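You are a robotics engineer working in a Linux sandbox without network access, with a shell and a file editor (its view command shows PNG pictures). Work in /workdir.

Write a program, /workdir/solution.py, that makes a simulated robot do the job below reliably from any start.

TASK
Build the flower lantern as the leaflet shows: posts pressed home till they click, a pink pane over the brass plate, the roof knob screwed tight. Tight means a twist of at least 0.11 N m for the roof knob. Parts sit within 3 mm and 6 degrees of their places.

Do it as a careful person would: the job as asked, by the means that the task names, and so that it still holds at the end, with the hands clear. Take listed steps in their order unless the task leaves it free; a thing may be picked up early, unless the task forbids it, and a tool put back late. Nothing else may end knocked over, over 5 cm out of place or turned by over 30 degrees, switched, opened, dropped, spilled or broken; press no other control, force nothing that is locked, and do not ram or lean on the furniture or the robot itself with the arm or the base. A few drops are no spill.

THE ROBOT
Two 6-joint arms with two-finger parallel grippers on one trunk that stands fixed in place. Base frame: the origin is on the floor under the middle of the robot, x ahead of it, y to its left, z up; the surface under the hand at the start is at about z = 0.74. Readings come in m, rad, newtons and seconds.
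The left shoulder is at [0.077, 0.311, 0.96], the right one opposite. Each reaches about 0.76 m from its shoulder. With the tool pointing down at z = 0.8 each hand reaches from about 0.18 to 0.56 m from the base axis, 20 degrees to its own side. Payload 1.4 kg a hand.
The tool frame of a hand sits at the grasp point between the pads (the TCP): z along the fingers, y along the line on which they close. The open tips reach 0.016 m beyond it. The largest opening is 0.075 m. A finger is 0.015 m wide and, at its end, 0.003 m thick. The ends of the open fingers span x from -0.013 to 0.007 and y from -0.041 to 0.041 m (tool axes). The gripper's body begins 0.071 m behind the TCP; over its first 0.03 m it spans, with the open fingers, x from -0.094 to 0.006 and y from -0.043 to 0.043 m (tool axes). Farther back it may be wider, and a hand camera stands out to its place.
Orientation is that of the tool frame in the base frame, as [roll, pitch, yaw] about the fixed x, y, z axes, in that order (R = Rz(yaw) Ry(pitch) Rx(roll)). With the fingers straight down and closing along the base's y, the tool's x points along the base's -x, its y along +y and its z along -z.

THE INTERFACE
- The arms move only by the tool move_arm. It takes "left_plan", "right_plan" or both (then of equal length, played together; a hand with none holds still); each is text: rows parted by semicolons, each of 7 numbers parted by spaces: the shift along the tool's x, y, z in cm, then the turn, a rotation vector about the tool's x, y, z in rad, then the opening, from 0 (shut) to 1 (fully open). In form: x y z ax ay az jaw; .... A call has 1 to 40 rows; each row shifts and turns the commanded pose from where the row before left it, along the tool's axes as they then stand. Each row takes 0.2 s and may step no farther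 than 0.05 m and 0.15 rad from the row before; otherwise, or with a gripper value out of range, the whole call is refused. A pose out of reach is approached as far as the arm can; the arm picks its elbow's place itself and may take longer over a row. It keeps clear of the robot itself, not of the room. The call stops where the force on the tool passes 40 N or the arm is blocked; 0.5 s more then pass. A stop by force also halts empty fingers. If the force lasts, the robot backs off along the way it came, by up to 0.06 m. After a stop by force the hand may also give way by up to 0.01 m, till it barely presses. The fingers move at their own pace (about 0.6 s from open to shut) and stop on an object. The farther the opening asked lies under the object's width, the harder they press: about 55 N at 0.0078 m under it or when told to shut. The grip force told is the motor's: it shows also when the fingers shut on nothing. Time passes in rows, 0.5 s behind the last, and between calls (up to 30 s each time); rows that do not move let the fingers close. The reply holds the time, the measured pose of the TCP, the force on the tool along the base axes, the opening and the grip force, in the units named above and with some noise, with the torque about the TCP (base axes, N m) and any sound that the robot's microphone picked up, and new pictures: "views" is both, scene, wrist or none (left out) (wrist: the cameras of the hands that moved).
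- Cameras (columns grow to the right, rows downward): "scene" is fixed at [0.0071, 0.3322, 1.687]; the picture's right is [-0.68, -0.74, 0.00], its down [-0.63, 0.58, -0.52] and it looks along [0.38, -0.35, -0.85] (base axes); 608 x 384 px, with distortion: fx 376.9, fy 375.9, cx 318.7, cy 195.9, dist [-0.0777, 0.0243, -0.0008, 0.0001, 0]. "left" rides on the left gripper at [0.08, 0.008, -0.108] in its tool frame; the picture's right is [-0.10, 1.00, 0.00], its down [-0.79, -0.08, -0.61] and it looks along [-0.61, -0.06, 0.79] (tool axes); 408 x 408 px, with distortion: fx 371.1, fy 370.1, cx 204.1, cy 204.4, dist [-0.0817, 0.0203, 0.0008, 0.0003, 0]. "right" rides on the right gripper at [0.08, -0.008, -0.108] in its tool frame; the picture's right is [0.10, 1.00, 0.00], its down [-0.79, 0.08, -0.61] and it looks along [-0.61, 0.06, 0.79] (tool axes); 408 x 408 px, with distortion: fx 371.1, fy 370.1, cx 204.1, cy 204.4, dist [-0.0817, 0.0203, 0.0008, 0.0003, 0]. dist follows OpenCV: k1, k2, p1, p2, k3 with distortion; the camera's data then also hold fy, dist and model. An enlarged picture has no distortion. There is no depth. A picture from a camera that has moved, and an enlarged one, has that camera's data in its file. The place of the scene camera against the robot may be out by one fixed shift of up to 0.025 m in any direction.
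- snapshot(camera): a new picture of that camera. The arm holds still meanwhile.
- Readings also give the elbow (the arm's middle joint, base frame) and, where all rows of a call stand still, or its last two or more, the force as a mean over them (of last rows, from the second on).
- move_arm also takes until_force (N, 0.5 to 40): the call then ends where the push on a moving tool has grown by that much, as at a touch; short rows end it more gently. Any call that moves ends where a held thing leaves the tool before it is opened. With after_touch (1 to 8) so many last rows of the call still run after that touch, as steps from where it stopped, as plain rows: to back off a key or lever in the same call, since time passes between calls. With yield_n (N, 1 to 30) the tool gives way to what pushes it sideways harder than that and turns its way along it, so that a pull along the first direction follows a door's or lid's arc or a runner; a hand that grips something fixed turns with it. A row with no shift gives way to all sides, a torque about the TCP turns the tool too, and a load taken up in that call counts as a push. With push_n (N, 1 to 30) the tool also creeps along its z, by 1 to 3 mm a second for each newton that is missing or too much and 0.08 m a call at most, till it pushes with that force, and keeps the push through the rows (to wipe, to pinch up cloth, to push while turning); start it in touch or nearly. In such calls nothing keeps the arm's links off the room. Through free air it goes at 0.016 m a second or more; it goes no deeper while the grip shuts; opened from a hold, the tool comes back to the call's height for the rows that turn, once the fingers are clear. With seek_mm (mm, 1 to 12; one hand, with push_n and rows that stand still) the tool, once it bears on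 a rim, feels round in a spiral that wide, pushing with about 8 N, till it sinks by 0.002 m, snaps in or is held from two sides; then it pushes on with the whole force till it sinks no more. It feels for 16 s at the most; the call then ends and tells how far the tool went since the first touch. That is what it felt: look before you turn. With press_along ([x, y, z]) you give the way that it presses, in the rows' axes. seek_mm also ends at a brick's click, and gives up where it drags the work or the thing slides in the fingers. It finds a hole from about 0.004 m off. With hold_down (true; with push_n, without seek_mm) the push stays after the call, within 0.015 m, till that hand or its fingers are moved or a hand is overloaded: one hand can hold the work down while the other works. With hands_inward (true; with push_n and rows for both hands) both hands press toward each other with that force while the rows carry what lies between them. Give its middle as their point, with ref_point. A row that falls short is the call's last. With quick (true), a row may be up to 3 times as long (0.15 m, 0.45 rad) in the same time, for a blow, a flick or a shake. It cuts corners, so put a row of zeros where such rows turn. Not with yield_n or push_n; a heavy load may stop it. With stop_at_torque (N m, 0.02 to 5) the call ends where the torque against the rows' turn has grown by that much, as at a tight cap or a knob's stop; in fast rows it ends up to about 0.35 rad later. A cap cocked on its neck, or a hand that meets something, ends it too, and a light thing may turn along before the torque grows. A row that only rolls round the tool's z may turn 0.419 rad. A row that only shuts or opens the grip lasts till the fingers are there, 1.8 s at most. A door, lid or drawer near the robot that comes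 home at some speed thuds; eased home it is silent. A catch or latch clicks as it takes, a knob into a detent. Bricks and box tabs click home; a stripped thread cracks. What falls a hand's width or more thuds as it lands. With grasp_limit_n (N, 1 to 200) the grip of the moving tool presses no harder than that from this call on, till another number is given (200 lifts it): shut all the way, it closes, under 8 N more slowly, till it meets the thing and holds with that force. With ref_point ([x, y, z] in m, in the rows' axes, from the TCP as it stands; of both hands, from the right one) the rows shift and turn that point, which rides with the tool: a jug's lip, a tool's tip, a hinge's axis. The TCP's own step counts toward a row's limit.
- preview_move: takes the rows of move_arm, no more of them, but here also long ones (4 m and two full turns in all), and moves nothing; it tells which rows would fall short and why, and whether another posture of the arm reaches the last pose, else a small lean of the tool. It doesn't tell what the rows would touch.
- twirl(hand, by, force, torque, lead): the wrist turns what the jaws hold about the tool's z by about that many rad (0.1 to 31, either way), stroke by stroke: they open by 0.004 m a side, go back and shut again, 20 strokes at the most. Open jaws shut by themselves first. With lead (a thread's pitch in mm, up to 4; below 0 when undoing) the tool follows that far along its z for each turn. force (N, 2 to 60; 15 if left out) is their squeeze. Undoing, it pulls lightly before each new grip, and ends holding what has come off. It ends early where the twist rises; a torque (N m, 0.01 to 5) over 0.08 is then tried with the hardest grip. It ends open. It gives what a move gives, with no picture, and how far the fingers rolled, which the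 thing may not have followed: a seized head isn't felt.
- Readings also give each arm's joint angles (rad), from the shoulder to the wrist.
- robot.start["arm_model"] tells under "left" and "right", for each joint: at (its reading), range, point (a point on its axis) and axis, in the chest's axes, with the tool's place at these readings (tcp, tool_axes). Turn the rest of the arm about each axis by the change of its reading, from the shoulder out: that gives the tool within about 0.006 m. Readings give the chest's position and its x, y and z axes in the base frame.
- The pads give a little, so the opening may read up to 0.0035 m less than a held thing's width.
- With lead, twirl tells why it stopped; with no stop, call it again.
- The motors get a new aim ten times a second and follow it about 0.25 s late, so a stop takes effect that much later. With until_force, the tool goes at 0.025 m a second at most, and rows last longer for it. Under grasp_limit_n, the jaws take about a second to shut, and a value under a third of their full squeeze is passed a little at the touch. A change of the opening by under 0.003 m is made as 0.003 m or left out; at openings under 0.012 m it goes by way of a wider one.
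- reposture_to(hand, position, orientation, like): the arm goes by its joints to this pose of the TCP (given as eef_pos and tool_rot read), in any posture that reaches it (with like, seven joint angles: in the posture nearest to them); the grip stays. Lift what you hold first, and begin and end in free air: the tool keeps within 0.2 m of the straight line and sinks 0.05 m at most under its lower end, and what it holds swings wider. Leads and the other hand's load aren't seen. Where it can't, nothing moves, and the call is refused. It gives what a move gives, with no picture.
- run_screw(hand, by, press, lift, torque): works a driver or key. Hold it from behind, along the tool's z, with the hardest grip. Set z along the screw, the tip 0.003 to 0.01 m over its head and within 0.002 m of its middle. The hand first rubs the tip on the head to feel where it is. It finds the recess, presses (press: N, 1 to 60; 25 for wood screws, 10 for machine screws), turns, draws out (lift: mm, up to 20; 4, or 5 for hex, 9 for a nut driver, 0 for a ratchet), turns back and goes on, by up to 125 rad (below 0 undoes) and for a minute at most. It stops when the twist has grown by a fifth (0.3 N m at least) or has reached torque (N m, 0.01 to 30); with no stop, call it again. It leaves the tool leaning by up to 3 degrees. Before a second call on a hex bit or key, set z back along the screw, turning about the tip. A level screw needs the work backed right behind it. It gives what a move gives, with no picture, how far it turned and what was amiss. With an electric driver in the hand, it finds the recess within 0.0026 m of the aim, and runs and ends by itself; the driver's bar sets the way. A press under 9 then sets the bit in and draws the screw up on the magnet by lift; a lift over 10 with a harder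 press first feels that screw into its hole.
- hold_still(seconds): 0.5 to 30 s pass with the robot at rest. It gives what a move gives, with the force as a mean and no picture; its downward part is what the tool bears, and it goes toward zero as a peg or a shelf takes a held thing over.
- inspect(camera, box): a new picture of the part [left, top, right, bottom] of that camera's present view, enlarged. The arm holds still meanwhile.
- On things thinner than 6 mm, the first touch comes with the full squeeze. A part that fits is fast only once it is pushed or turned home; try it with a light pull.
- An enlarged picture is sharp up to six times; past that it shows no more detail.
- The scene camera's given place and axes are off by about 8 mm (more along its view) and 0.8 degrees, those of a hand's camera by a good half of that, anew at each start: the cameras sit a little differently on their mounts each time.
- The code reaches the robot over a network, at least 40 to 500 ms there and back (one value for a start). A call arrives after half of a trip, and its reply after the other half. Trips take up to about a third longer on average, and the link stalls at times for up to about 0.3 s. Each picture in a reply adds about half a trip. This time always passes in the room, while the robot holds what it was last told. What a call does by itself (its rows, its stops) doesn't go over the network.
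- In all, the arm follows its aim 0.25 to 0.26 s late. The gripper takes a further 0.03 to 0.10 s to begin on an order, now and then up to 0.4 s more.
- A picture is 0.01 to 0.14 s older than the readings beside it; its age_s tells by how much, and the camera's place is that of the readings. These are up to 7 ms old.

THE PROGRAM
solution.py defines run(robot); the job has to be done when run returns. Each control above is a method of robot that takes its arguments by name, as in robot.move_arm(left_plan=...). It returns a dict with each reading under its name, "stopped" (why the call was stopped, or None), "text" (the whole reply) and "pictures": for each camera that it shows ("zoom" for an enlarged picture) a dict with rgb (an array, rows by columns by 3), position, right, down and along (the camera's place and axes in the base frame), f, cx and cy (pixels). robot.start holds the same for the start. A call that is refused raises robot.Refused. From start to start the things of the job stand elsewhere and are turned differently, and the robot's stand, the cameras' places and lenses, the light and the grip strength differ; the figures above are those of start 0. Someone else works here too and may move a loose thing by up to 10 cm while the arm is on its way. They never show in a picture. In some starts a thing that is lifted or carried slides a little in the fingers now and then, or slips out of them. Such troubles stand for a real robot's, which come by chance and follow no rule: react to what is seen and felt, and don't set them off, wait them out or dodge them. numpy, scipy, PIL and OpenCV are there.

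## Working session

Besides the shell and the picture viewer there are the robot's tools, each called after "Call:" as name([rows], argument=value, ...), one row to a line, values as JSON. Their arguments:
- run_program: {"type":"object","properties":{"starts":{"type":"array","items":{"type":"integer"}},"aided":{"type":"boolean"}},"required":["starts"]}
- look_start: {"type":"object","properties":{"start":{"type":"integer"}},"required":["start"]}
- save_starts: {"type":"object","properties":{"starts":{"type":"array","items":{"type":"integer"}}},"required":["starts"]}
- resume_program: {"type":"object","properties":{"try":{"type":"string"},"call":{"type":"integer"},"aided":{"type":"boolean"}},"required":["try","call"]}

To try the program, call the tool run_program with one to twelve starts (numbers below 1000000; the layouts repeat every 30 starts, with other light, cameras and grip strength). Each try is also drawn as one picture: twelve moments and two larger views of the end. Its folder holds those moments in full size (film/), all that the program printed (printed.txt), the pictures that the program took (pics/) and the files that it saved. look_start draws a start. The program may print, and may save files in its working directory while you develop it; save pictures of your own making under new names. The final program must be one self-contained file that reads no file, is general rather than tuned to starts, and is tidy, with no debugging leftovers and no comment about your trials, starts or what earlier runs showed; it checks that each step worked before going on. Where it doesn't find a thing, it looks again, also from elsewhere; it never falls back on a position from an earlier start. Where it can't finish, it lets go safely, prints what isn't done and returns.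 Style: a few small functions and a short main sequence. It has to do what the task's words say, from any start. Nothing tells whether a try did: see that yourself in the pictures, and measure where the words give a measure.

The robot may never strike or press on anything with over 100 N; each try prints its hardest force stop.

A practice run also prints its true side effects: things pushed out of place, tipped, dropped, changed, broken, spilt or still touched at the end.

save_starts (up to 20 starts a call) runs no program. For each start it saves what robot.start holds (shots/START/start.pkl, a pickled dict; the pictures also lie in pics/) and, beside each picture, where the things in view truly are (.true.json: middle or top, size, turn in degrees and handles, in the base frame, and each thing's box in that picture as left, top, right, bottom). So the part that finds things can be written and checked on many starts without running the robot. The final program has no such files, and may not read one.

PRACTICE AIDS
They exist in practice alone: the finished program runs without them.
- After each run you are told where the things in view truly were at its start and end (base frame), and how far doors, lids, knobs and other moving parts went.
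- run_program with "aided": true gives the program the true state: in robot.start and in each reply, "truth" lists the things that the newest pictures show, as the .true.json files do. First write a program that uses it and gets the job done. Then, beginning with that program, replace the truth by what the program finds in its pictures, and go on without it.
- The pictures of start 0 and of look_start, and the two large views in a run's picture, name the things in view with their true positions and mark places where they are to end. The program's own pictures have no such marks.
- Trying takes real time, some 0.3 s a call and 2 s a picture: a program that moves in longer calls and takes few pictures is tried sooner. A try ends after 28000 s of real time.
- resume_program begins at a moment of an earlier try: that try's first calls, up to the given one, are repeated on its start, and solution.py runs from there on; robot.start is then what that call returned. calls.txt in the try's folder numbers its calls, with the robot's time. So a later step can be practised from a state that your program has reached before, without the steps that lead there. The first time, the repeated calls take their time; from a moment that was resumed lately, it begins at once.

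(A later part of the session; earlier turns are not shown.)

```bash
cd /workdir; cat src/n_job.py src/m_handle.py
```

```text
# ---------------------------------------------------------------- the job

def lay_knob_ready(world, site):
    """Stands the knob where the lantern will neither be in its way nor hide it."""
    def suits(place):
        return abs(place[1] - site[1]) > 0.15 and place[0] < -0.04

    if not (suits(world.knob.T[:2, 3]) and lean_of(world.knob.T) < 20 * DEG):
        set_aside(world, world.knob, site - [0, 0.2], suits)


def fit_cup_and_candle(world):
    put_in(world, world.cup, Seat(upright(0, 0, DECK), world.base, 6))
    put_in(world, world.candle, Seat(upright(0, 0, 4 * MM), world.cup, 16))


def bring_base_near(world):
    seat = choose_site(world)
    site = seat.T[:2, 3]
    for part in (world.roof, world.frame):
        if not vacant(world, site, 0.078, world.things(part)):
            set_aside(world, part, part.T[:2, 3], lambda place: np.abs(place - site).max() > 0.17)
    lay_knob_ready(world, site)
    put_in(world, world.base, seat, rise=0.012)
    lay_knob_ready(world, site)


def fit_posts(world):
    for post, (x, y) in zip(world.posts, [(1, -1), (1, 1), (-1, -1), (-1, 1)]):
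        seat = Seat(upright(x * PITCH, y * PITCH, 14 * MM), world.base, 10)
        put_in(world, post, seat, rise=0.025)
        if not post.clicked:
            press_home(world, post, seat)


def fit_panes(world):
    for pane, (x, y) in zip(world.panes, [(1, 0), (0, 1), (-1, 0), (0, -1)]):
        put_in(world, pane, Seat(upright(x * PITCH, y * PITCH, DECK, x * np.pi / 2), world.base, 98), rise=0.03)


def fit_frame_and_roof(world):
    lay_knob_ready(world, world.base.T[:2, 3])
    put_in(world, world.frame, Seat(upright(0, 0, 124 * MM), world.base, 8))
    put_in(world, world.roof, Seat(upright(0, 0, 4 * MM), world.frame, 7))


def fit_knob(world):
    seat = Seat(upright(0, 0, 61.6 * MM), world.roof, 8.4, swing=95 * DEG)
    world.knob.seat = seat
    screw_on(world, seat)


def stand_clear(world, arm):
    """Puts down what the hand still holds, and takes it out of the way."""
    if arm.held:
        with suppress(Trouble):
            set_aside(world, arm.held, arm.T[:2, 3])
    if part := arm.held:
        arm.go(moved(arm.T, -arm.T[2, 3] * EZ), until_force=8)
        let_go(arm)
        draw_back(world, arm, part)
    if arm.located:
        arm.go(*route(world, arm, arm.calibration.robot_on_board @ arm.home))


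STEPS = {"finding the parts": survey, "cup and candle": fit_cup_and_candle, "setting the base near": bring_base_near,
         "posts": fit_posts, "panes": fit_panes, "frame and roof": fit_frame_and_roof, "knob": fit_knob}


def run(robot):
    world, left = World(robot), list(STEPS)
    try:
        for name, step in STEPS.items():
            insist(world, step)
            left.remove(name)
        print("The lantern is built.")
    except (Trouble, robot.Refused) as trouble:
        print(f"Stopped, as {trouble}. Not done: {', '.join(left)}.")
    for arm in sorted(world.arms, key=lambda arm: not arm.held):
        with suppress(Trouble, robot.Refused):
            stand_clear(world, arm)


# ---------------------------------------------------------------- handling

LEAD, SNUG, TIGHT = 1 * MM / (2 * np.pi), 0.14, 0.21


def pick(world, arm, part, grasp, rise):
    """Looks at the part from close by, takes it and lifts it, unless the hand turns out to have no way in."""
    opening = min(part.width + GAP, OPEN)
    for _ in range(3):
        way_in, before = approach(world, arm, part.T @ grasp, opening, part, part.T), part.local
        if way_in is None:
            return False
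        views = [] if in_sight(world, arm, way_in, part) else look_closely(world, part, 1)
        arm.jaw = opening
        travel(world, arm, way_in)
        if world.settle([*views, world.look(arm).view], part, part.nearby()) < (0.3 if part.found_again else 0.5):
            part.local = before
            raise Trouble(f"the {part.name} is not where it was", part)
        if span(before, part.local) < 6 * MM:
            break
    arm.go(moved(part.T @ grasp, 2 * MM * EZ), stride=0.012)
    arm.steer(part.T @ grasp, within=0.7 * MM)
    arm.grip(0)
    if abs(arm.opening - part.width + 1.5 * MM) > 3.5 * MM:
        raise Trouble(f"the {part.name} was not caught", part)
    world.look(arm, {part: part.doubt([2, 2, 0.5], 1.5, 2)})
    part.hand_to(arm)
    arm.held = part
    arm.go(moved(arm.T, rise * EZ), stride=0.015)
    return True


def in_hand(arm, down, ahead, pitch):
    """The covariance of the held part's pose, if it may have slid down or ahead, or pitched between the pads."""
    pads = inv(arm.held.T) @ pose(apply(arm.T, 8 * MM * EZ), turn(heading(arm.T) * EZ))
    R, p = pads[:3, :3], pads[:3, 3]
    J = np.block([[R, np.cross(p, R.T).T], [np.zeros((3, 3)), R]]) * spread([ahead, 0.3, down], [0.3, pitch, 0.3])
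    return J @ J.T


def follow_hold(world, arm, view):
    """Corrects the held part's pose if the picture shows that it has shifted between the fingers."""
    slips = (0.2, 0.2, 4, 0), (3, 0.5, 16, 0.08), (3, 4, 16, 0.1), (8, 10, 40, 0.12)
    world.settle([view], arm.held, [(arm.held.local, in_hand(arm, down, down / 4, pitch), radius, handicap)
                                    for down, pitch, radius, handicap in slips])


def shiftable(world, view, seat):
    """How far the lantern, and the part that the seat is on, may have shifted, so far as the view can tell."""
    free = {part: part.doubt([0.5, 0.5, 0.1], 0.05, 0.5) for part in seat.chain()[1:2]}
    free |= {world.base: world.base.doubt([1, 1, 0.01], 0.01, 1)}
    return {part: doubt * (1 if len(view.visible(part, world.things())) > 15 else 0.02) for part, doubt in free.items()}


def watch(world, arm, seat, close=True):
    """Measures the held part against the lantern."""
    part, view = arm.held, arm.view()
    follow_hold(world, arm, view)
    free = shiftable(world, view, seat) | {part: in_hand(arm, 0.3, 0.05, 0.3)}
    return world.look(arm, free, part if close else None, radius=8, view=view)


def offset(part, seat):
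    """How far the part's foot is beside its place, at the worst, and how high above it."""
    off = apply(part.T, part.foot) - apply(part.nearest_turn(seat.T), part.foot)
    return np.abs(off[:, :2] @ seat.T[:2, :2]).max(), off[:, 2].mean()


def over(arm, seat, height):
    """The hand's pose that holds its part at that height over the seat."""
    return moved(arm.held.nearest_turn(seat.T), height * EZ) @ inv(arm.held.local)


def align(world, arm, seat, height):
    part = arm.held
    for slack in np.linspace(0.6, 1.0, 4) * MM:
        arm.steer(over(arm, seat, height), apply(part.local, part.foot))
        watch(world, arm, seat)
        beside, above = offset(part, seat)
        if beside < slack and above > height - 1.5 * MM:
            return


def push_down(arm, force, seconds, **options):
    way = arm.reading_for(moved(arm.T, -0.02 * EZ))[:3, 3] - arm.reading[:3, 3]
    arm.send(arm.still(round(seconds / 0.2)), push_n=force, press_along=list(unit(way) @ arm.reading[:3, :3]), **options)


def pressing(arm):
    return arm.force[2] > 4.5


def enter(world, arm, seat, way_in=2.5 * MM):
    """Gets the part's foot into the mouth of its seat."""
    part = arm.held
    for _ in range(5):
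        align(world, arm, seat, seat.depth + 2.5 * MM)
        push_down(arm, 5, 1)
        watch(world, arm, seat, close=False)
        above = offset(part, seat)[1] - seat.depth
        if above < -way_in or part.clicked:
            return
        if pressing(arm):
            sight = apply(part.T, part.foot).mean(0) - (arm.T @ arm.mount)[:3, 3]
            part.local = inv(arm.T) @ moved(part.T, -(above + 0.5 * MM) / sight[2] * sight)
        ease(arm)
        arm.go(moved(arm.T, 3 * MM * EZ))
    raise Trouble(f"the {part.name} did not go into its place", world.base, seat.holder, part)


def sink(world, arm, seat):
    """Lowers the part in its guides till it stands."""
    part = arm.held
    for force in (5, 5, 5, 5, 8, 8):
        height = offset(part, seat)[1]
        if height > 15 * MM:
            arm.steer(over(arm, seat, max(height - 30 * MM, 8 * MM)), within=0.8 * MM)
            watch(world, arm, seat, close=False)
        elif part.clicked or height < 4 * MM and pressing(arm):
            return
        elif height < -10 * MM:
            raise Trouble(f"the {part.name} found nothing to stand on", world.base, seat.holder, part)
        else:
            push_down(arm, force, 0.8 + max(height, 0) / 0.008)


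def ease(arm):
    """Takes the pressure off."""
    for _ in range(4):
        if arm.force[2] > 3.5:
            arm.go(moved(arm.T, (arm.force[2] - 1) / 3000 * EZ))


def draw_back(world, arm, part):
    back = approach(world, arm, arm.T, arm.jaw, part, part.T)
    arm.go(moved(arm.T, -0.04 * arm.T[:3, 2]) if back is None else back, stride=0.012)


def let_go(arm):
    ease(arm)
    arm.grip(arm.forget().width + GAP)


def release(world, arm, seat):
    """Lets go, draws back and sees how the part stands."""
    part = arm.held
    let_go(arm)
    draw_back(world, arm, part)
    view = arm.view()
    world.look(arm, shiftable(world, view, seat), radius=8, view=view)
    part.hand_to(seat.holder)
    beside = inv(seat.T) @ part.T
    level = seat.local @ upright(*beside[:2, 3], 0, yaw_of(beside))
    guesses = [(level, part.doubt([2, 2, 0.1], 0.1, 2), 12, 0), (part.local, part.doubt(3, 3, 3), 12, 0.12)]
    if world.settle([view], part, guesses if lean_of(seat.T) < 10 * DEG else part.nearby()) < 0.35:
        raise Trouble(f"the {part.name} is not where it was put", *world.with_load(part))
    for load in world.with_load(part)[1:]:
        if world.settle([view], load, [(load.local, load.doubt(0.5, 0.5, 0.5), 6, 0)]) < 0.35:
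            raise Trouble(f"the {load.name} has come out of its place", load)


def press_home(world, post, seat):
    """Takes the post anew with the wrist straight above it, and pushes harder and harder till it clicks."""
    arm, grasp, _, _ = next_move(world, post, seat, 0, holds([[42], [56], [72]], [15, 10, 20]))
    if arm.held or pick(world, arm, post, grasp, 0):
        start = arm.T
        for force in range(8, 33, 4):
            if not post.clicked and math.dist(arm.T[:2, 3], start[:2, 3]) < 4 * MM:
                push_down(arm, force, 1)
        release(world, arm, seat)
    if not post.clicked:
        raise Trouble("a post did not click", post)


def carry(world, part, seat, rise=0.02, last_holds=None):
    """Brings the part to just above its seat, putting it down on the way if need be; returns the arm that holds it."""
    for _ in range(7):
        arm, grasp, target, goal = next_move(world, part, seat, rise, last_holds or part.holds)
        if arm.held or pick(world, arm, part, grasp, rise):
            travel(world, arm, moved(goal, (target.depth + 8 * MM) * EZ) @ inv(part.local))
            fit = watch(world, arm, target, close=False)
            for under in target.chain()[1:]:
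                if fit.support(under)[1] > 40 and fit.share(under) < (0.15 if under.found_again else 0.3):
                    raise Trouble(f"the {under.name} is not where it was", world.base, under)
            if target is seat:
                return arm
            set_down(world, arm, target)
    raise Trouble(f"the {part.name} could not be brought to its place", part)


def set_down(world, arm, seat):
    if seat.depth:
        enter(world, arm, seat)
    else:
        arm.steer(over(arm, seat, 3 * MM), within=1.5 * MM)
    sink(world, arm, seat)
    release(world, arm, seat)


def roll(arm, knob, angle, step, **options):
    """Turns the hand about the knob's axis, following its thread; tells whether that was stopped."""
    axis, before = pose(knob.T[:3, 3]), swing_of(arm, arm.T)
    goals = [axis @ upright(0, 0, LEAD * a, a) @ inv(axis) @ arm.T
             for a in np.linspace(0, angle, 2 + int(abs(angle) / step))[1:]]
    stopped = arm.go(*goals, **options)
    if arm.jaw == 0:
        knob.local = moved(knob.local, LEAD * (swing_of(arm, arm.T) - before) * EZ)
    return bool(stopped)


def regrip(world, arm, knob, seat):
    """Opens, turns back, looks at the knob on its stud and takes it anew; returns the gap under it."""
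    arm.grip(knob.width + GAP)
    roll(arm, knob, seat.swing - swing_of(arm, arm.T), 10 * DEG)
    view = arm.view()
    free = shiftable(world, view, seat) | {world.roof: world.roof.doubt([0.5, 0.5, 0.1], 0.05, 2)}
    if world.look(arm, free | {knob: knob.doubt([0.1, 0.1, 0.5], 0.01, 0)}, view=view).share(knob) < 0.35:
        raise Trouble("the knob is not on its stud", knob)
    return knob.local[2, 3] - seat.local[2, 3]


def screw_on(world, seat):
    """Stands the knob on its stud and turns it, stroke by stroke, till it is down and a fresh grip finds it tight."""
    knob, grasp, down = world.knob, holds([[12]], [0])[0], False
    if knob.holder not in world.arms and math.dist(knob.T[:3, 3], seat.T[:3, 3]) < 10 * MM:
        arm = next_move(world, knob, seat, 0, [grasp])[0]
        if not pick(world, arm, knob, inv(knob.T) @ upright(*knob.T[:3, 3], bearing(arm, knob.T) + seat.swing) @ grasp, 0):
            raise NoWay("no hand can get at the knob", knob)
    else:
        arm = carry(world, knob, seat, last_holds=[grasp])
        enter(world, arm, seat, 1.2 * MM)
    arm.held, knob.holder, knob.local = None, seat.holder, moved(seat.local, offset(knob, seat)[1] * EZ)
    for _ in range(18):
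        if down:
            arm.go(moved(arm.T, -1.5 * MM * EZ))
            stopped = roll(arm, knob, -30 * DEG, 1.5 * DEG, stop_at_torque=TIGHT)
        else:
            stopped = roll(arm, knob, -seat.swing - swing_of(arm, arm.T), 10 * DEG, stop_at_torque=SNUG)
        gap = regrip(world, arm, knob, seat)
        if down and stopped:
            return draw_back(world, arm, knob)
        down = gap < 1.2 * MM and (down or stopped)
        arm.steer(upright(*knob.T[:3, 3], bearing(arm, knob.T) + seat.swing) @ grasp, within=0.6 * MM)
        arm.grip(0)
    raise Trouble("the knob is not tight", knob)


def in_place(part, seat):
    miss = inv(part.nearest_turn(seat.T)) @ part.T
    within = 3.5 * MM if seat.holder else 10 * MM
    return (not isinstance(part.holder, Arm) and np.linalg.norm(miss[:3, 3]) < within
            and np.linalg.norm(turn_vector(miss)) < 5 * DEG)


def put_in(world, part, seat, rise=0.02):
    """Puts the part on its seat, unless it is there, and sees that it is."""
    part.seat = seat
    if not in_place(part, seat):
        for other in [arm.held for arm in world.arms if arm.held not in (part, None)]:
            set_aside(world, other, other.T[:2, 3])
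        set_down(world, carry(world, part, seat, rise), seat)
    if not in_place(part, seat):
        raise Trouble(f"the {part.name} does not sit in its place", part)
    part.hand_to(seat.holder)
    part.fitted = bool(seat.holder)


def set_aside(world, part, near, suits=lambda place: True):
    """Stands the part on a free place that suits, if an arm can get at it."""
    for place in [place for place in free_places(world, part, near, 0.015) if suits(place)][:9:2]:
        with suppress(NoWay):
            seat = Seat(upright(*place), play=8)
            return set_down(world, carry(world, part, seat), seat)


def recover(world, doubted):
    """Finds the parts that are in doubt, and puts back those that have come out of their places in the lantern.

    One that a hand still holds is put down, to be taken anew.
    """
    held = [part for part in doubted if part.holder in world.arms]
    lying = [part for part in world.things() if part in doubted and part not in held]
    for part in lying:
        part.found_again = True
        for arm in world.arms:
            if not arm.held and math.dist(arm.T[:3, 3], apply(part.T, part.centre)) < 0.07:
                arm.grip(max(part.width + GAP, arm.jaw))
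                draw_back(world, arm, part)
    search(world, lying, ROUNDS)
    for part in held:
        if part not in world.panes:
            set_aside(world, part, part.T[:2, 3])
            search(world, [] if part.holder else [part], ROUNDS)
    for part in lying + held:
        if part.fitted:
            put_in(world, part, part.seat)


def insist(world, step):
    """Takes the step; after a trouble, it looks anew and tries again."""
    troubles, doubted = [], set()
    while True:
        try:
            recover(world, doubted & set(world.things()))
            doubted.clear()
            return step(world)
        except Trouble as trouble:
            troubles.append(str(trouble))
            if troubles.count(str(trouble)) > 3 or len(troubles) > 9:
                raise
            doubted.update(trouble.parts)
            print(f"Trying again, as {trouble}.")
```

```bash
cd /workdir; cat src/i_world.py src/k_plan.py src/l_find.py
```

```text
# ---------------------------------------------------------------- knowing where things are

class World:
    """What is known of the board, the parts and the arms."""

    def __init__(self, robot):
        self.board, self.room = Thing(board_shape(), np.eye(4), name="board"), Thing(room_shape(), np.eye(4))
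        self.stand = Thing(stand_shape(), np.eye(4))
        self.arms = [Arm(robot, "left"), Arm(robot, "right")]
        self.posts, self.panes, self.loose = kit()
        self.base, self.cup, self.candle, self.frame, self.roof, self.knob = self.loose

    def things(self, *but):
        parts = [part for part in self.loose + self.posts + self.panes if all(node.local is not None for node in part.chain())]
        return [thing for thing in [self.board, *parts] if thing not in but]

    def with_load(self, *holders):
        """The parts among the holders, and those that ride on them."""
        return [thing for thing in self.things() if any(node in holders for node in thing.chain())]

    def place_over_grid(self, arm, view, doubt):
        """Places the hand by the mat's lines; of the whole squares that may be, it takes those that suit the picture."""
        expected, over_grid = arm.local, pose_over_grid(view)
        if over_grid is None:
            return False
        first = over_grid @ inv(arm.mount)
        shifts = np.array([[i, j, 0] for i in range(-7, 8) for j in range(-18, 19)]) * GRID
        astray = step_of(inv(expected) @ first) + np.c_[shifts @ expected[:3, :3], np.zeros_like(shifts)]
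        strain = (astray @ np.linalg.inv(doubt + np.diag(spread(2, 0.5) ** 2)) * astray).sum(1)
        shifts, arm.local = shifts[strain < min(strain.min() + 16, 50)], first
        lead, marks = 50 if len(shifts) > 30 else 25, self.things()
        if len(shifts) > 5:
            field, slides = edge_field(view), np.array([pose(-shift) for shift in shifts])
            agreeing, counted = sum(edge_scores(view, field, mark.shape, slides @ mark.T, 1500) for mark in marks)
            shifts = shifts[np.argsort(0.3 * counted - agreeing)[:5]]
        tried = []
        for shift in shifts:
            arm.local = moved(first, shift)
            hits, sought = Fit({arm: spread(8, 2)}, self.things()).refine([view], marks, (4, 2.5)).support(*marks)
            tried.append((hits - 0.4 * sought, arm.local))
        tried.sort(key=lambda entry: -entry[0])
        rivals = [score + lead for score, T in tried if np.linalg.norm(T[:3, 3] - tried[0][1][:3, 3]) > 0.01]
        found = bool(tried) and tried[0][0] > max([20] + rivals)
        arm.local = tried[0][1] if found else expected
        return found

    def look(self, arm, parts=None, close=None, radius=12, view=None):
        """Takes a picture, and enlarged ones of the foot of `close`, and fits the hand and the given parts to them.

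        `parts` maps each to how far it may be off. The fit's `anchored` tells whether the board was seen.
        """
        view, parts, doubt = view or arm.view(), parts or {}, arm.doubt()
        sought, fit = self.with_load(*parts), Fit({arm: doubt} | parts, self.things())
        fit.anchored = (np.diag(doubt) < spread(3, 0.9) ** 2).all() or self.place_over_grid(arm, view, doubt)
        if fit.anchored:
            fit.refine([view], [self.board], (8, 4, 2))
            fit.anchored = fit.support(self.board)[0] >= 12 and fit.share(self.board) > 0.4
        if not fit.anchored:
            fit.undo()
        anchors = [self.board] * int(fit.anchored)
        if parts:
            fit.refine([view], sought, np.geomspace(radius, 2.5, 3), anchors)
        closer = arm.close_views(view, apply(close.T, close.foot)) if close else []
        if closer:
            fit.refine([view, *closer], [*sought, *anchors], (5, 3))
        if fit.anchored or self.base in parts and fit.share(self.base) > 0.4:
            arm.learn(fit)
        fit.view = view
        return fit

    def stands_out(self, tints, part):
        """A bonus, from -0.15 to 0.15, for as much of the part as shows its tint in the views."""
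        middle, disc = apply(part.T, part.centre), part.width / 2 * np.r_[0.45 * ROUND, 0.8 * ROUND]
        values = [view.at(tint, middle + disc @ view.T[:3, :2].T, self.things(part)) for view, tint in tints.items()]
        return 0.3 * (np.concatenate([[0.5], *values]).mean() - 0.5)

    def settle(self, views, part, guesses):
        """Fits the part from each guess (pose, doubt, search radius, handicap); keeps the best and returns its score."""
        tried, tints = [], {view: view.tinted(part.tint) for view in views if part.tint is not None}
        for part.local, doubt, radius, handicap in guesses:
            fit = Fit({part: doubt}, self.things()).refine(views, self.with_load(part), np.geomspace(radius, 2.5, 3))
            tried.append((fit.share(*self.with_load(part)) + self.stands_out(tints, part) - handicap, part.local))
        score, part.local = max(tried, key=lambda entry: entry[0])
        return score

    def find_board(self):
        """Each hand looks over the middle of the table till it knows where it is on the board."""
        knowing = None
        for arm in self.arms:
            arm.go_by_readings(arm.home)
        for across, yaw in ((0.1, 0), (0.04, -12), (0.2, 0), (0.06, 15)):
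            for arm in self.arms:
                if arm.located:
                    continue
                arm.go_by_readings(hand_pose([0.28, arm.sign * across, 0.96], arm.sign * yaw * DEG, -5 * DEG))
                picture = arm.picture()
                if knowing:
                    arm.calibration.adopt_board(knowing.calibration)
                    arm.read(arm.reply)
                arm.located = arm.fit_mount(picture) and self.look(arm, view=View(picture, arm.mount, arm)).anchored
                knowing = arm if arm.located else knowing
                arm.go_by_readings(arm.home)
        if not all(arm.located for arm in self.arms):
            raise Trouble("the work board was not found")


# ---------------------------------------------------------------- planning

GAP = 16 * MM


def between(a, b, share):
    return pose(a[:3, 3] + share * (b[:3, 3] - a[:3, 3]), a[:3, :3] @ turn(share * turn_vector(inv(a) @ b)))


def span(a, b):
    """How far the hand's parts move, roughly, between two poses."""
    return math.dist(a[:3, 3], b[:3, 3]) + 0.12 * math.acos(max(-1, min(1, (np.vdot(a[:3, :3], b[:3, :3]) - 1) / 2)))


def heading(T):
    return np.arctan2(-T[0, 1], T[1, 1])


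def bearing(arm, T):
    toward = T[:2, 3] - arm.shoulder[:2]
    return np.arctan2(toward[1], toward[0])


def swing_of(arm, T):
    """How far the hand is turned from the way that its arm points."""
    return wrap(heading(T) - bearing(arm, T), 2 * np.pi)


def room(world, T, opening, but=(), load=None):
    """The room round the hand at pose T, and round the points of its load (given in the hand's frame)."""
    points, radii = HAND_BALLS[:, :3] + np.outer(HAND_BALLS[:, 4], EY * opening / 2), HAND_BALLS[:, 3]
    if load is not None:
        points, radii = np.r_[points, load], np.r_[radii, np.zeros(len(load))]
    return clearance(apply(T, points), radii, [world.room, *world.things(*but)])


def within_reach(world, arm, T, slack=0.3 * MM):
    """Whether the arm gets its hand to that pose with its forearm clear of things."""
    if np.linalg.norm(T[:3, 3] - arm.shoulder) > 0.8 or any(span(T, bar) < 0.03 - 6 * slack for bar in arm.barred):
        return False
    angles, short = arm.posture(T)
    reading, joints, _ = arm.joints.forward(angles)
    forearm = apply(arm.calibration.robot_on_board, np.linspace(joints[2], joints[3], 8))
    return (short < slack and reading[0, 3] > 0.205
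            and clearance(apply(reading, HAND_BALLS[:, :3]), HAND_BALLS[:, 3], [world.stand]) > -slack
            and clearance(forearm, np.full(8, 0.05), world.things(arm.held)) > 0)


def approach(world, arm, T, opening, part, part_pose):
    """The pose from which the hand goes in to T, or to which it draws back, clear of the part; or None."""
    ghost = Thing(part.shape, part_pose)
    points = HAND_BALLS[:, :3] + np.outer(HAND_BALLS[:, 4], EY * part.width / 4)
    for way in (-T[:3, 2], unit(EZ - T[:3, 2]), EZ):
        for length in np.arange(0, 0.111, 0.01):
            back = moved(T, length * way)
            if room(world, back, opening, [part]) < min(1.2 * MM + 0.08 * length, 5 * MM):
                break
            if length >= 0.03 and clearance(apply(back, points), HAND_BALLS[:, 3], [ghost]) > 9 * MM:
                if within_reach(world, arm, back):
                    return back
                break
    return None


def stance(world, arm, part, seat, grasp):
    """Of the part's turns on the seat, the handiest in which the arm can hold it there and lift it out; or None."""
    options = [T for T in part.turned(seat.T) if (T @ grasp)[2, 2] < -0.3 and abs((T @ grasp)[2, 1]) < 0.35]
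    shifts = [(seat.depth + 8 * MM) * EZ, 0 * EZ, *(seat.play * way for way in (EX, -EX, EY, -EY) if seat.play)]
    for T in sorted(options, key=lambda T: abs(swing_of(arm, T @ grasp) - seat.swing)):
        hand = T @ grasp
        if (abs(swing_of(arm, hand)) < 2.5
                and all(room(world, hand, part.width + gap, [part]) > 1.2 * MM for gap in (GAP, 0))
                and all(within_reach(world, arm, moved(hand, shift)) for shift in shifts)
                and approach(world, arm, hand, part.width + GAP, part, T) is not None):
            return T
    return None


def vacant(world, place, half, but=()):
    """Whether a square of the mat is free of things."""
    ticks = np.linspace(-half, half, 2 + int(half / 0.005))
    points = np.array([[place[0] + x, place[1] + y, z * MM] for x in ticks for y in ticks for z in (2, 9)])
    return clearance(points, np.zeros(len(points)), world.things(*but)) > 0


def free_places(world, part, near, apart):
    """Places on the mat with room for a hand round the part, the nearest to a point first."""
    half, found = np.abs(part.shape.middle[:, :2]).max(), []
    grid = [np.array([x, y]) for x in np.arange(-0.165, 0.07, 0.02) for y in np.arange(-0.34, 0.35, 0.01)]
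    for place in sorted(grid, key=lambda place: np.linalg.norm(place - near[:2])):
        if (on_mat(place + half * SQUARE).all() and all(math.dist(place, other) > apart for other in found)
                and vacant(world, place, max(half + 0.01, 0.047), [part])):
            found.append(place)
    return found


def rests(world, part):
    """Seats on which the part can be put down between the arms, to be taken anew or to be righted step by step."""
    places = free_places(world, part, apply(world.arms[0].calibration.robot_on_board, [0.34, 0, 0]), 0.05)
    places = sorted(places, key=lambda place: math.dist(place, world.base.T[:2, 3]) < 0.18)[:16]
    poses = [upright(*place) for place in places if part not in world.panes]
    if part.tipping and lean_of(part.T) > 45 * DEG:
        poses += [upright(*place, 0, yaw * np.pi / 4) @ part.tipped(90) for place in places[:12] for yaw in range(8)]
    if part.tipping and lean_of(part.T) > 135 * DEG:
        poses += [upright(*place) @ part.tipped(180) for place in places]
    return [Seat(T, play=8) for T in poses]


def free_arms(world, y):
    return sorted((arm for arm in world.arms if not arm.held), key=lambda arm: abs(arm.shoulder[1] - y))


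def next_move(world, part, seat, rise, last_holds):
    """The arm, its hold, the seat and the part's pose there for the first of the fewest moves to the seat."""
    start, stops = Seat(part.T, depth=rise / MM), rests(world, part)
    middle = (part.T[1, 3] + seat.T[1, 3]) / 2
    arms = [part.holder] if part.holder in world.arms else free_arms(world, middle)
    grasps = last_holds + [grasp for grasp in part.holds + part.tipping if not any(grasp is g for g in last_holds)]

    @cache
    def held_at(place, arm, index):
        return stance(world, arm, part, place, grasps[index])

    @cache
    def move(source, target):
        for index in range(len(last_holds if target is seat else grasps)):
            for arm in arms:
                known, other = (target, source) if target is seat else (source, target)
                if held_at(known, arm, index) is not None and held_at(other, arm, index) is not None:
                    shift = inv(start.T) @ held_at(source, arm, index)
                    return arm, shift @ grasps[index], target, held_at(target, arm, index) @ inv(shift)
        return None

    if part.holder in arms:
        for target in [seat, *stops]:
            goal = stance(world, part.holder, part, target, inv(part.local))
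            if goal is not None:
                return part.holder, inv(part.local), target, goal
    elif move(start, seat):
        return move(start, seat)
    first_moves, queue = {}, [] if part.holder in arms else [start]
    for source in queue:
        for stop in stops:
            if stop not in first_moves and move(source, stop):
                first_moves[stop] = first_moves.get(source) or move(source, stop)
                queue.append(stop)
                if move(stop, seat):
                    return first_moves[stop]
    raise NoWay(f"no arm can bring the {part.name} to its place", part)


def choose_site(world):
    """A place for the base that both arms reach, and at which the right hand can turn the knob from straight above."""
    x, shoulder = MAT_MIDDLE[0] - MAT_HALF[0] + 0.07, world.arms[1].shoulder
    first = shoulder[1] + np.sqrt(max(0.35 ** 2 - (x - shoulder[0]) ** 2, 0.1 ** 2))
    places = [(x, y) for y in np.arange(first, min(first - MM, shoulder[1] + 0.14), -0.01)]
    movable = [world.base, world.cup, world.candle, world.knob]
    free = [place for half in (0.11, 0.095, 0.08) for place in places if vacant(world, place, half, movable)]
    return Seat(upright(*(free + places)[0]))


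def route(world, arm, goal):
    """Poses that take the hand and its load to the goal, round everything known."""
    start, opening = arm.T, max(arm.jaw, arm.opening)
    but = world.with_load(arm)
    load = np.concatenate([apply(inv(start) @ thing.T, thing.shape.middle) for thing in but]) if but else None
    ends = [(end, room(world, end, opening, but, load)) for end in (start, goal)]

    def exits(end):
        inward = unit((arm.shoulder - end[:3, 3]) * [1, 1, 0])
        sideways = [0 * EX, 0.05 * inward, 0.11 * inward, -0.08 * EX, -0.16 * EX, 0.07 * EY, -0.07 * EY]
        return [moved(end, up * EZ + shift) for up in (0, 0.03, 0.06, 0.1, 0.14, 0.18, 0.22) for shift in sideways]

    leaving, arriving, middle = exits(start), exits(goal), (start[1, 3] + goal[1, 3]) / 2
    hubs = [hand_pose([arm.shoulder[0] + ahead, middle, z], np.arctan2(middle - arm.shoulder[1], ahead), 0.2)
            for ahead, z in ((0.28, 0.2), (0.28, 0.26))]
    paths = sorted(([start, a, *hub, b, goal] for a in leaving for b in arriving for hub in ([], hubs[:1], hubs[1:])),
                   key=lambda path: sum(map(span, path, path[1:])))

    def free(a, b, margin):
        poses = [between(a, b, share) for share in np.linspace(0, 1, int(span(a, b) / 0.015) + 2)[:0:-1]]
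        needed = (min(margin, *(least - MM + 14 * margin * span(T, end) for end, least in ends)) for T in poses)
        return (all(room(world, T, opening, but, load) > need for T, need in zip(poses, needed))
                and all(within_reach(world, arm, T, 5 * MM) for T in poses[::2]))

    for margin in (14 * MM, 8 * MM, 4 * MM):
        tested = {}
        for path in paths:
            legs = list(zip(path, path[1:]))
            for a, b in [legs[0], legs[-1], *legs[1:-1]]:
                if (id(a), id(b)) not in tested:
                    tested[id(a), id(b)] = free(a, b, margin)
                if not tested[id(a), id(b)]:
                    break
            else:
                return [b for a, b in legs if span(a, b) > 0.1 * MM]
    raise NoWay(f"the {arm.side} arm found no free way")


# ---------------------------------------------------------------- finding the parts

# Places from which to look: the hand's x, y and z on the board, and its heading.
LOOKOUTS = [(-0.06, 0.1, 0.21, 0), (-0.06, 0.3, 0.21, 0), (-0.14, 0.38, 0.22, 0), (-0.21, 0.3, 0.23, 0),
            (-0.14, 0.2, 0.22, 0), (-0.21, 0.1, 0.23, 0), (-0.14, 0.01, 0.22, 0)]
MORE_LOOKOUTS = [(-0.02, 0.02, 0.17, 0), (-0.02, 0.2, 0.17, 0), (-0.1, 0.42, 0.2, -25), (-0.18, 0.3, 0.18, -30),
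                 (-0.18, 0.1, 0.18, 30)]
ROUNDS = [([], 0.35), (LOOKOUTS, 0.2), (MORE_LOOKOUTS, 0.1)]
AREA = np.array([[-0.236, -0.48], [0.19, 0.48]])
LEANS = np.array([pose()] + [pose(R=turn(angle * DEG * np.r_[way, 0])) for angle in (5, 10, 17, 26, 38, 50)
                            for way in ROUND[::2]])


def travel(world, arm, goal):
    """Takes the hand to the goal, with the other arm out of the way."""
    for other in world.arms:
        home = other.calibration.robot_on_board @ other.home
        if other is not arm and span(other.T, home) > 0.05:
            other.go(*route(world, other, home))
    if arm.go(*route(world, arm, goal)):
        near = [part for part in world.loose if part in world.things() and math.dist(part.T[:3, 3], arm.T[:3, 3]) < 0.25]
        raise Trouble(f"the {arm.side} arm was stopped on its way", *(part for part in near if not part.holder))


def look_from(world, arm, poses):
    """A list with the picture from the first of the poses that the hand can get to, or an empty one."""
    goal = next((T for T in poses if within_reach(world, arm, T) and room(world, T, OPEN) > 0.02), None)
    with suppress(NoWay):
        if goal is not None:
            arm.jaw = OPEN
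            travel(world, arm, goal)
            view = world.look(arm).view
            view.local, view.holder = view.T, None
            return [view]
    return []


def look_round(world, lookouts):
    """Pictures from those lookouts, on either side of the board, that a hand can get to."""
    views = []
    for side in (1, -1):
        for x, y, z, yaw in lookouts:
            poses = (hand_pose([x, side * y, z + up], side * yaw * DEG, tilt * DEG) for up in (0, 0.04) for tilt in range(0, 30, 5))
            for arm in free_arms(world, side * (y + 0.1))[:1]:
                views += look_from(world, arm, poses)
    return views


def in_sight(world, arm, T, part):
    """Whether other things leave most of the part open to the camera of a hand at pose T."""
    others = world.things(*world.with_load(part))
    return hidden((T @ arm.mount)[:3, 3], apply(part.T, part.shape.middle), others).mean() < 0.5


def look_closely(world, part, count):
    """Up to so many pictures of the part, from different sides."""
    views, middle = [], apply(part.T, part.centre)
    middle[2] = max(apply(thing.T, thing.centre)[2] for thing in world.with_load(part))
    for arm in free_arms(world, middle[1]):
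        for swing in np.array([0, 65, -65, 115, -115, 30, -30]) * DEG:
            poses = (hand_pose(middle, bearing(arm, part.T) + swing, tilt * DEG) @ pose(-far * EZ)
                     for far in (0.1, 0.12, 0.15, 0.19) for tilt in (20, 5, 35, -10))
            if len(views) < count:
                views += look_from(world, arm, (T for T in poses if T[2, 3] > 0.105 and in_sight(world, arm, T, part)))
    return views


def resting(part, posture, xs, ys, things):
    """The poses in which the part, put down in that posture at each x and y, comes to rest on the things."""
    points, step = apply(posture, part.shape.middle), xs[1] - xs[0]
    rim = int(np.linalg.norm(points, axis=1).max() / step) + 1
    wider = [axis[0] + step * np.arange(-rim, len(axis) + rim) for axis in (xs, ys)]
    table = np.stack(np.meshgrid(*wider, [-MAT_THICK], indexing="ij"), -1)
    ground = relief(1000 * EZ, table.reshape(-1, 3), things).reshape(table.shape[:2]).astype(np.float32)
    lifts = np.full((len(LEANS), len(xs), len(ys)), -1, np.float32)
    for lift, lean in zip(lifts, LEANS):
        leaning = apply(lean, points)
        leaning = leaning[np.argsort(-leaning[:, 2])]
        underside = dict(zip(map(tuple, (leaning[:, :2] / step).round().astype(int) + rim), leaning[:, 2].tolist()))
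        for (i, j), z in underside.items():
            np.maximum(lift, ground[i:i + len(xs), j:j + len(ys)] - z, out=lift)
    middles = [apply(lean @ posture, part.centre)[2] + 3 * MM * lean_of(lean) for lean in LEANS]
    lowest = (lifts.T + middles).T.argmin(0)
    poses = (LEANS @ posture)[lowest]
    poses[..., :3, 3] += np.dstack([*np.meshgrid(xs, ys, indexing="ij"), np.take_along_axis(lifts, lowest[None], 0)[0]])
    return poses.reshape(-1, 4, 4)


def likely_poses(world, views, part, tip, area, count):
    """The places in an area at which the part, tipped over by about that much, best explains the pictures' edges.

    Each is a score with the poses there and round about.
    """
    posture, known = part.tipped(tip), world.things(part)
    turns, size = 1 if tip == 90 else max(part.turns, 4), np.abs(apply(posture, part.shape.middle)[:, :2]).max()
    step, found = 0.007 if size > 0.04 else 0.004, []
    xs, ys = (np.arange(*ends, step) for ends in area.T)
    about = round(0.007 / step) * np.array([0, 1, -1, len(ys), -len(ys), len(ys) + 1, len(ys) - 1, 1 - len(ys), -1 - len(ys)])
    fields, tints = [edge_field(view, step / 0.0027, known) for view in views], []
    for view in views if part.tint is not None else []:
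        bare = (view.heights([world.room, *known]) < 0).astype(np.float32)
        tints.append(cv2.GaussianBlur(np.dstack([view.tinted(part.tint) * bare, bare]), (0, 0), 8))
    for yaw in [0] if turns > 4 else np.arange(-np.pi / turns, np.pi / turns, 0.007 / size):
        level = upright(0, 0, 0, yaw) @ posture
        poses = resting(part, level, xs, ys, known)
        middles, edges, tinted = poses[:, :3] @ np.r_[part.centre, 1], *np.zeros((2, 2, len(poses)))
        for view, field, tint in zip_longest(views, fields, tints):
            pixels = view.project(middles)
            seen = np.flatnonzero(view.inside(pixels, -20))
            edges[:, seen] += edge_scores(view, field, part.shape, poses[seen], 150)
            if tint is not None:
                tinted += tint[tuple(np.clip(pixels.astype(int), 0, view.size - 1).T[::-1])].T * view.inside(pixels)
        raised = np.clip((middles[:, 2] - apply(level, part.centre)[2]) / 0.02, 0, 1)
        scores = edges[0] / (edges[1] + 20) + 0.5 * tinted[0] / (tinted[1] + 1) - 0.25 * raised
        scores -= 0.15 * np.arccos(np.minimum(poses[:, 2, :3] @ level[2, :3], 1))
        found += [(scores[i], poses.take(i + about, 0, mode="clip")) for i in np.argsort(-scores)[:200]]
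    best = []
    for score, poses in sorted(found, key=lambda entry: -entry[0]):
        if len(best) < count and all(math.dist(poses[0, :3, 3], others[0, :3, 3]) > 0.02 for _, others in best):
            best.append((score, poses))
    return best


def locate(world, views, part, seats):
    """Gives the part the pose that the pictures bear out best, on one of the seats or anywhere else.

    Returns its lead over the best pose elsewhere, and over the best in another posture.
    """
    tried = [(0.7, pose([1, 1, 1]), None)]
    for seat in seats:
        part.holder, part.local = seat.holder, seat.local
        guesses = [(moved(seat.local, rise * EZ), part.doubt(2, 2, 3), 6, 0) for rise in np.arange(0, seat.depth + MM, 4 * MM)]
        tried.append((0.5 + world.settle(views, part, guesses + part.nearby()), part.T, seat.holder))
    for tip, handicap in ({0: 0} | part.tips).items():
        best, T, _ = max(tried, key=lambda entry: entry[0])
        area = apply(T, part.centre)[:2] + [[-0.02], [0.02]] if best > 1.25 else AREA
        part.holder = part.local = None
        for score, poses in likely_poses(world, views, part, tip, area, 4 if area is AREA else 1):
            part.local = poses[0]
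            guesses = [(T, part.doubt([4, 4, 1.5], 4, 5), radius, handicap + 0.2 * abs(lean_of(T) - tip * DEG))
                       for T in poses for radius in (4, 9)]
            tried.append((score + world.settle(views, part, guesses), part.T, None))
    best, part.local, holder = max(tried[1:], key=lambda entry: entry[0])
    elsewhere = [score for score, T, _ in tried if math.dist(apply(T, part.centre), apply(part.T, part.centre)) > 0.03]
    otherwise = [score for score, T, _ in tried if lean_of(inv(T) @ part.T) > 45 * DEG]
    part.hand_to(holder)
    return best - max(elsewhere), best - max([0, *otherwise])


def search(world, parts, rounds):
    """Looks for the parts, round by round; each round gives lookouts, and the lead that a find then needs."""
    views, missing = [], list(parts)
    for lookouts, enough in rounds:
        views += look_round(world, lookouts) if missing else []
        for part in list(missing):
            believed = Seat(part.local, part.holder)
            seats = [seat for seat in (believed, part.origin, part.seat) if seat.local is not None]
            lead, clear = locate(world, views, part, seats) if lookouts else (0, 0)
            if lead < 0.25 or clear < 0.15:
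                views += look_closely(world, part, 3)
                lead, _ = locate(world, views, part, seats)
            if lead > enough:
                missing.remove(part)
            else:
                part.local, part.holder = believed.local, believed.holder
    for part in missing:
        if part.local is None:
            raise Trouble(f"the {part.name} was not found")
    return views


def showing(world, views, tint, part, points):
    """How much of the tint the views show at those points of the part (mm)."""
    points = apply(part.T, np.array(points) * MM)
    return np.concatenate([[0], *(view.at(view.tinted(tint), points, world.things()) for view in views)]).mean()


def survey(world):
    """Finds the parts, and sorts the panes so that the pink ones go over the brass plate and across from it."""
    world.find_board()
    views = search(world, [world.base, world.roof, world.frame, world.candle, world.cup, world.knob], ROUNDS[1:])
    faces = [[x, y, z] for x in (-28, 28) for y in (-2, 2) for z in (40, 60, 80)]
    pink = sorted(world.panes, key=lambda pane: showing(world, views, PINK, pane, faces))[2:]
    plate = np.array([[-66.5, y, z] for y in (-12, 0, 12) for z in (9, 15)])
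    brass = [showing(world, views, BRASS, world.base, plate @ turn(k * np.pi / 2 * EZ)) for k in range(4)]
    pairs = [[pane for pane in world.panes if (pane in pink) == wanted] for wanted in (True, False)]
    if max(brass[1::2]) > max(0.3, *brass[::2]):
        pairs.reverse()
    world.panes = [pane for pair in zip(*pairs) for pane in pair]
```

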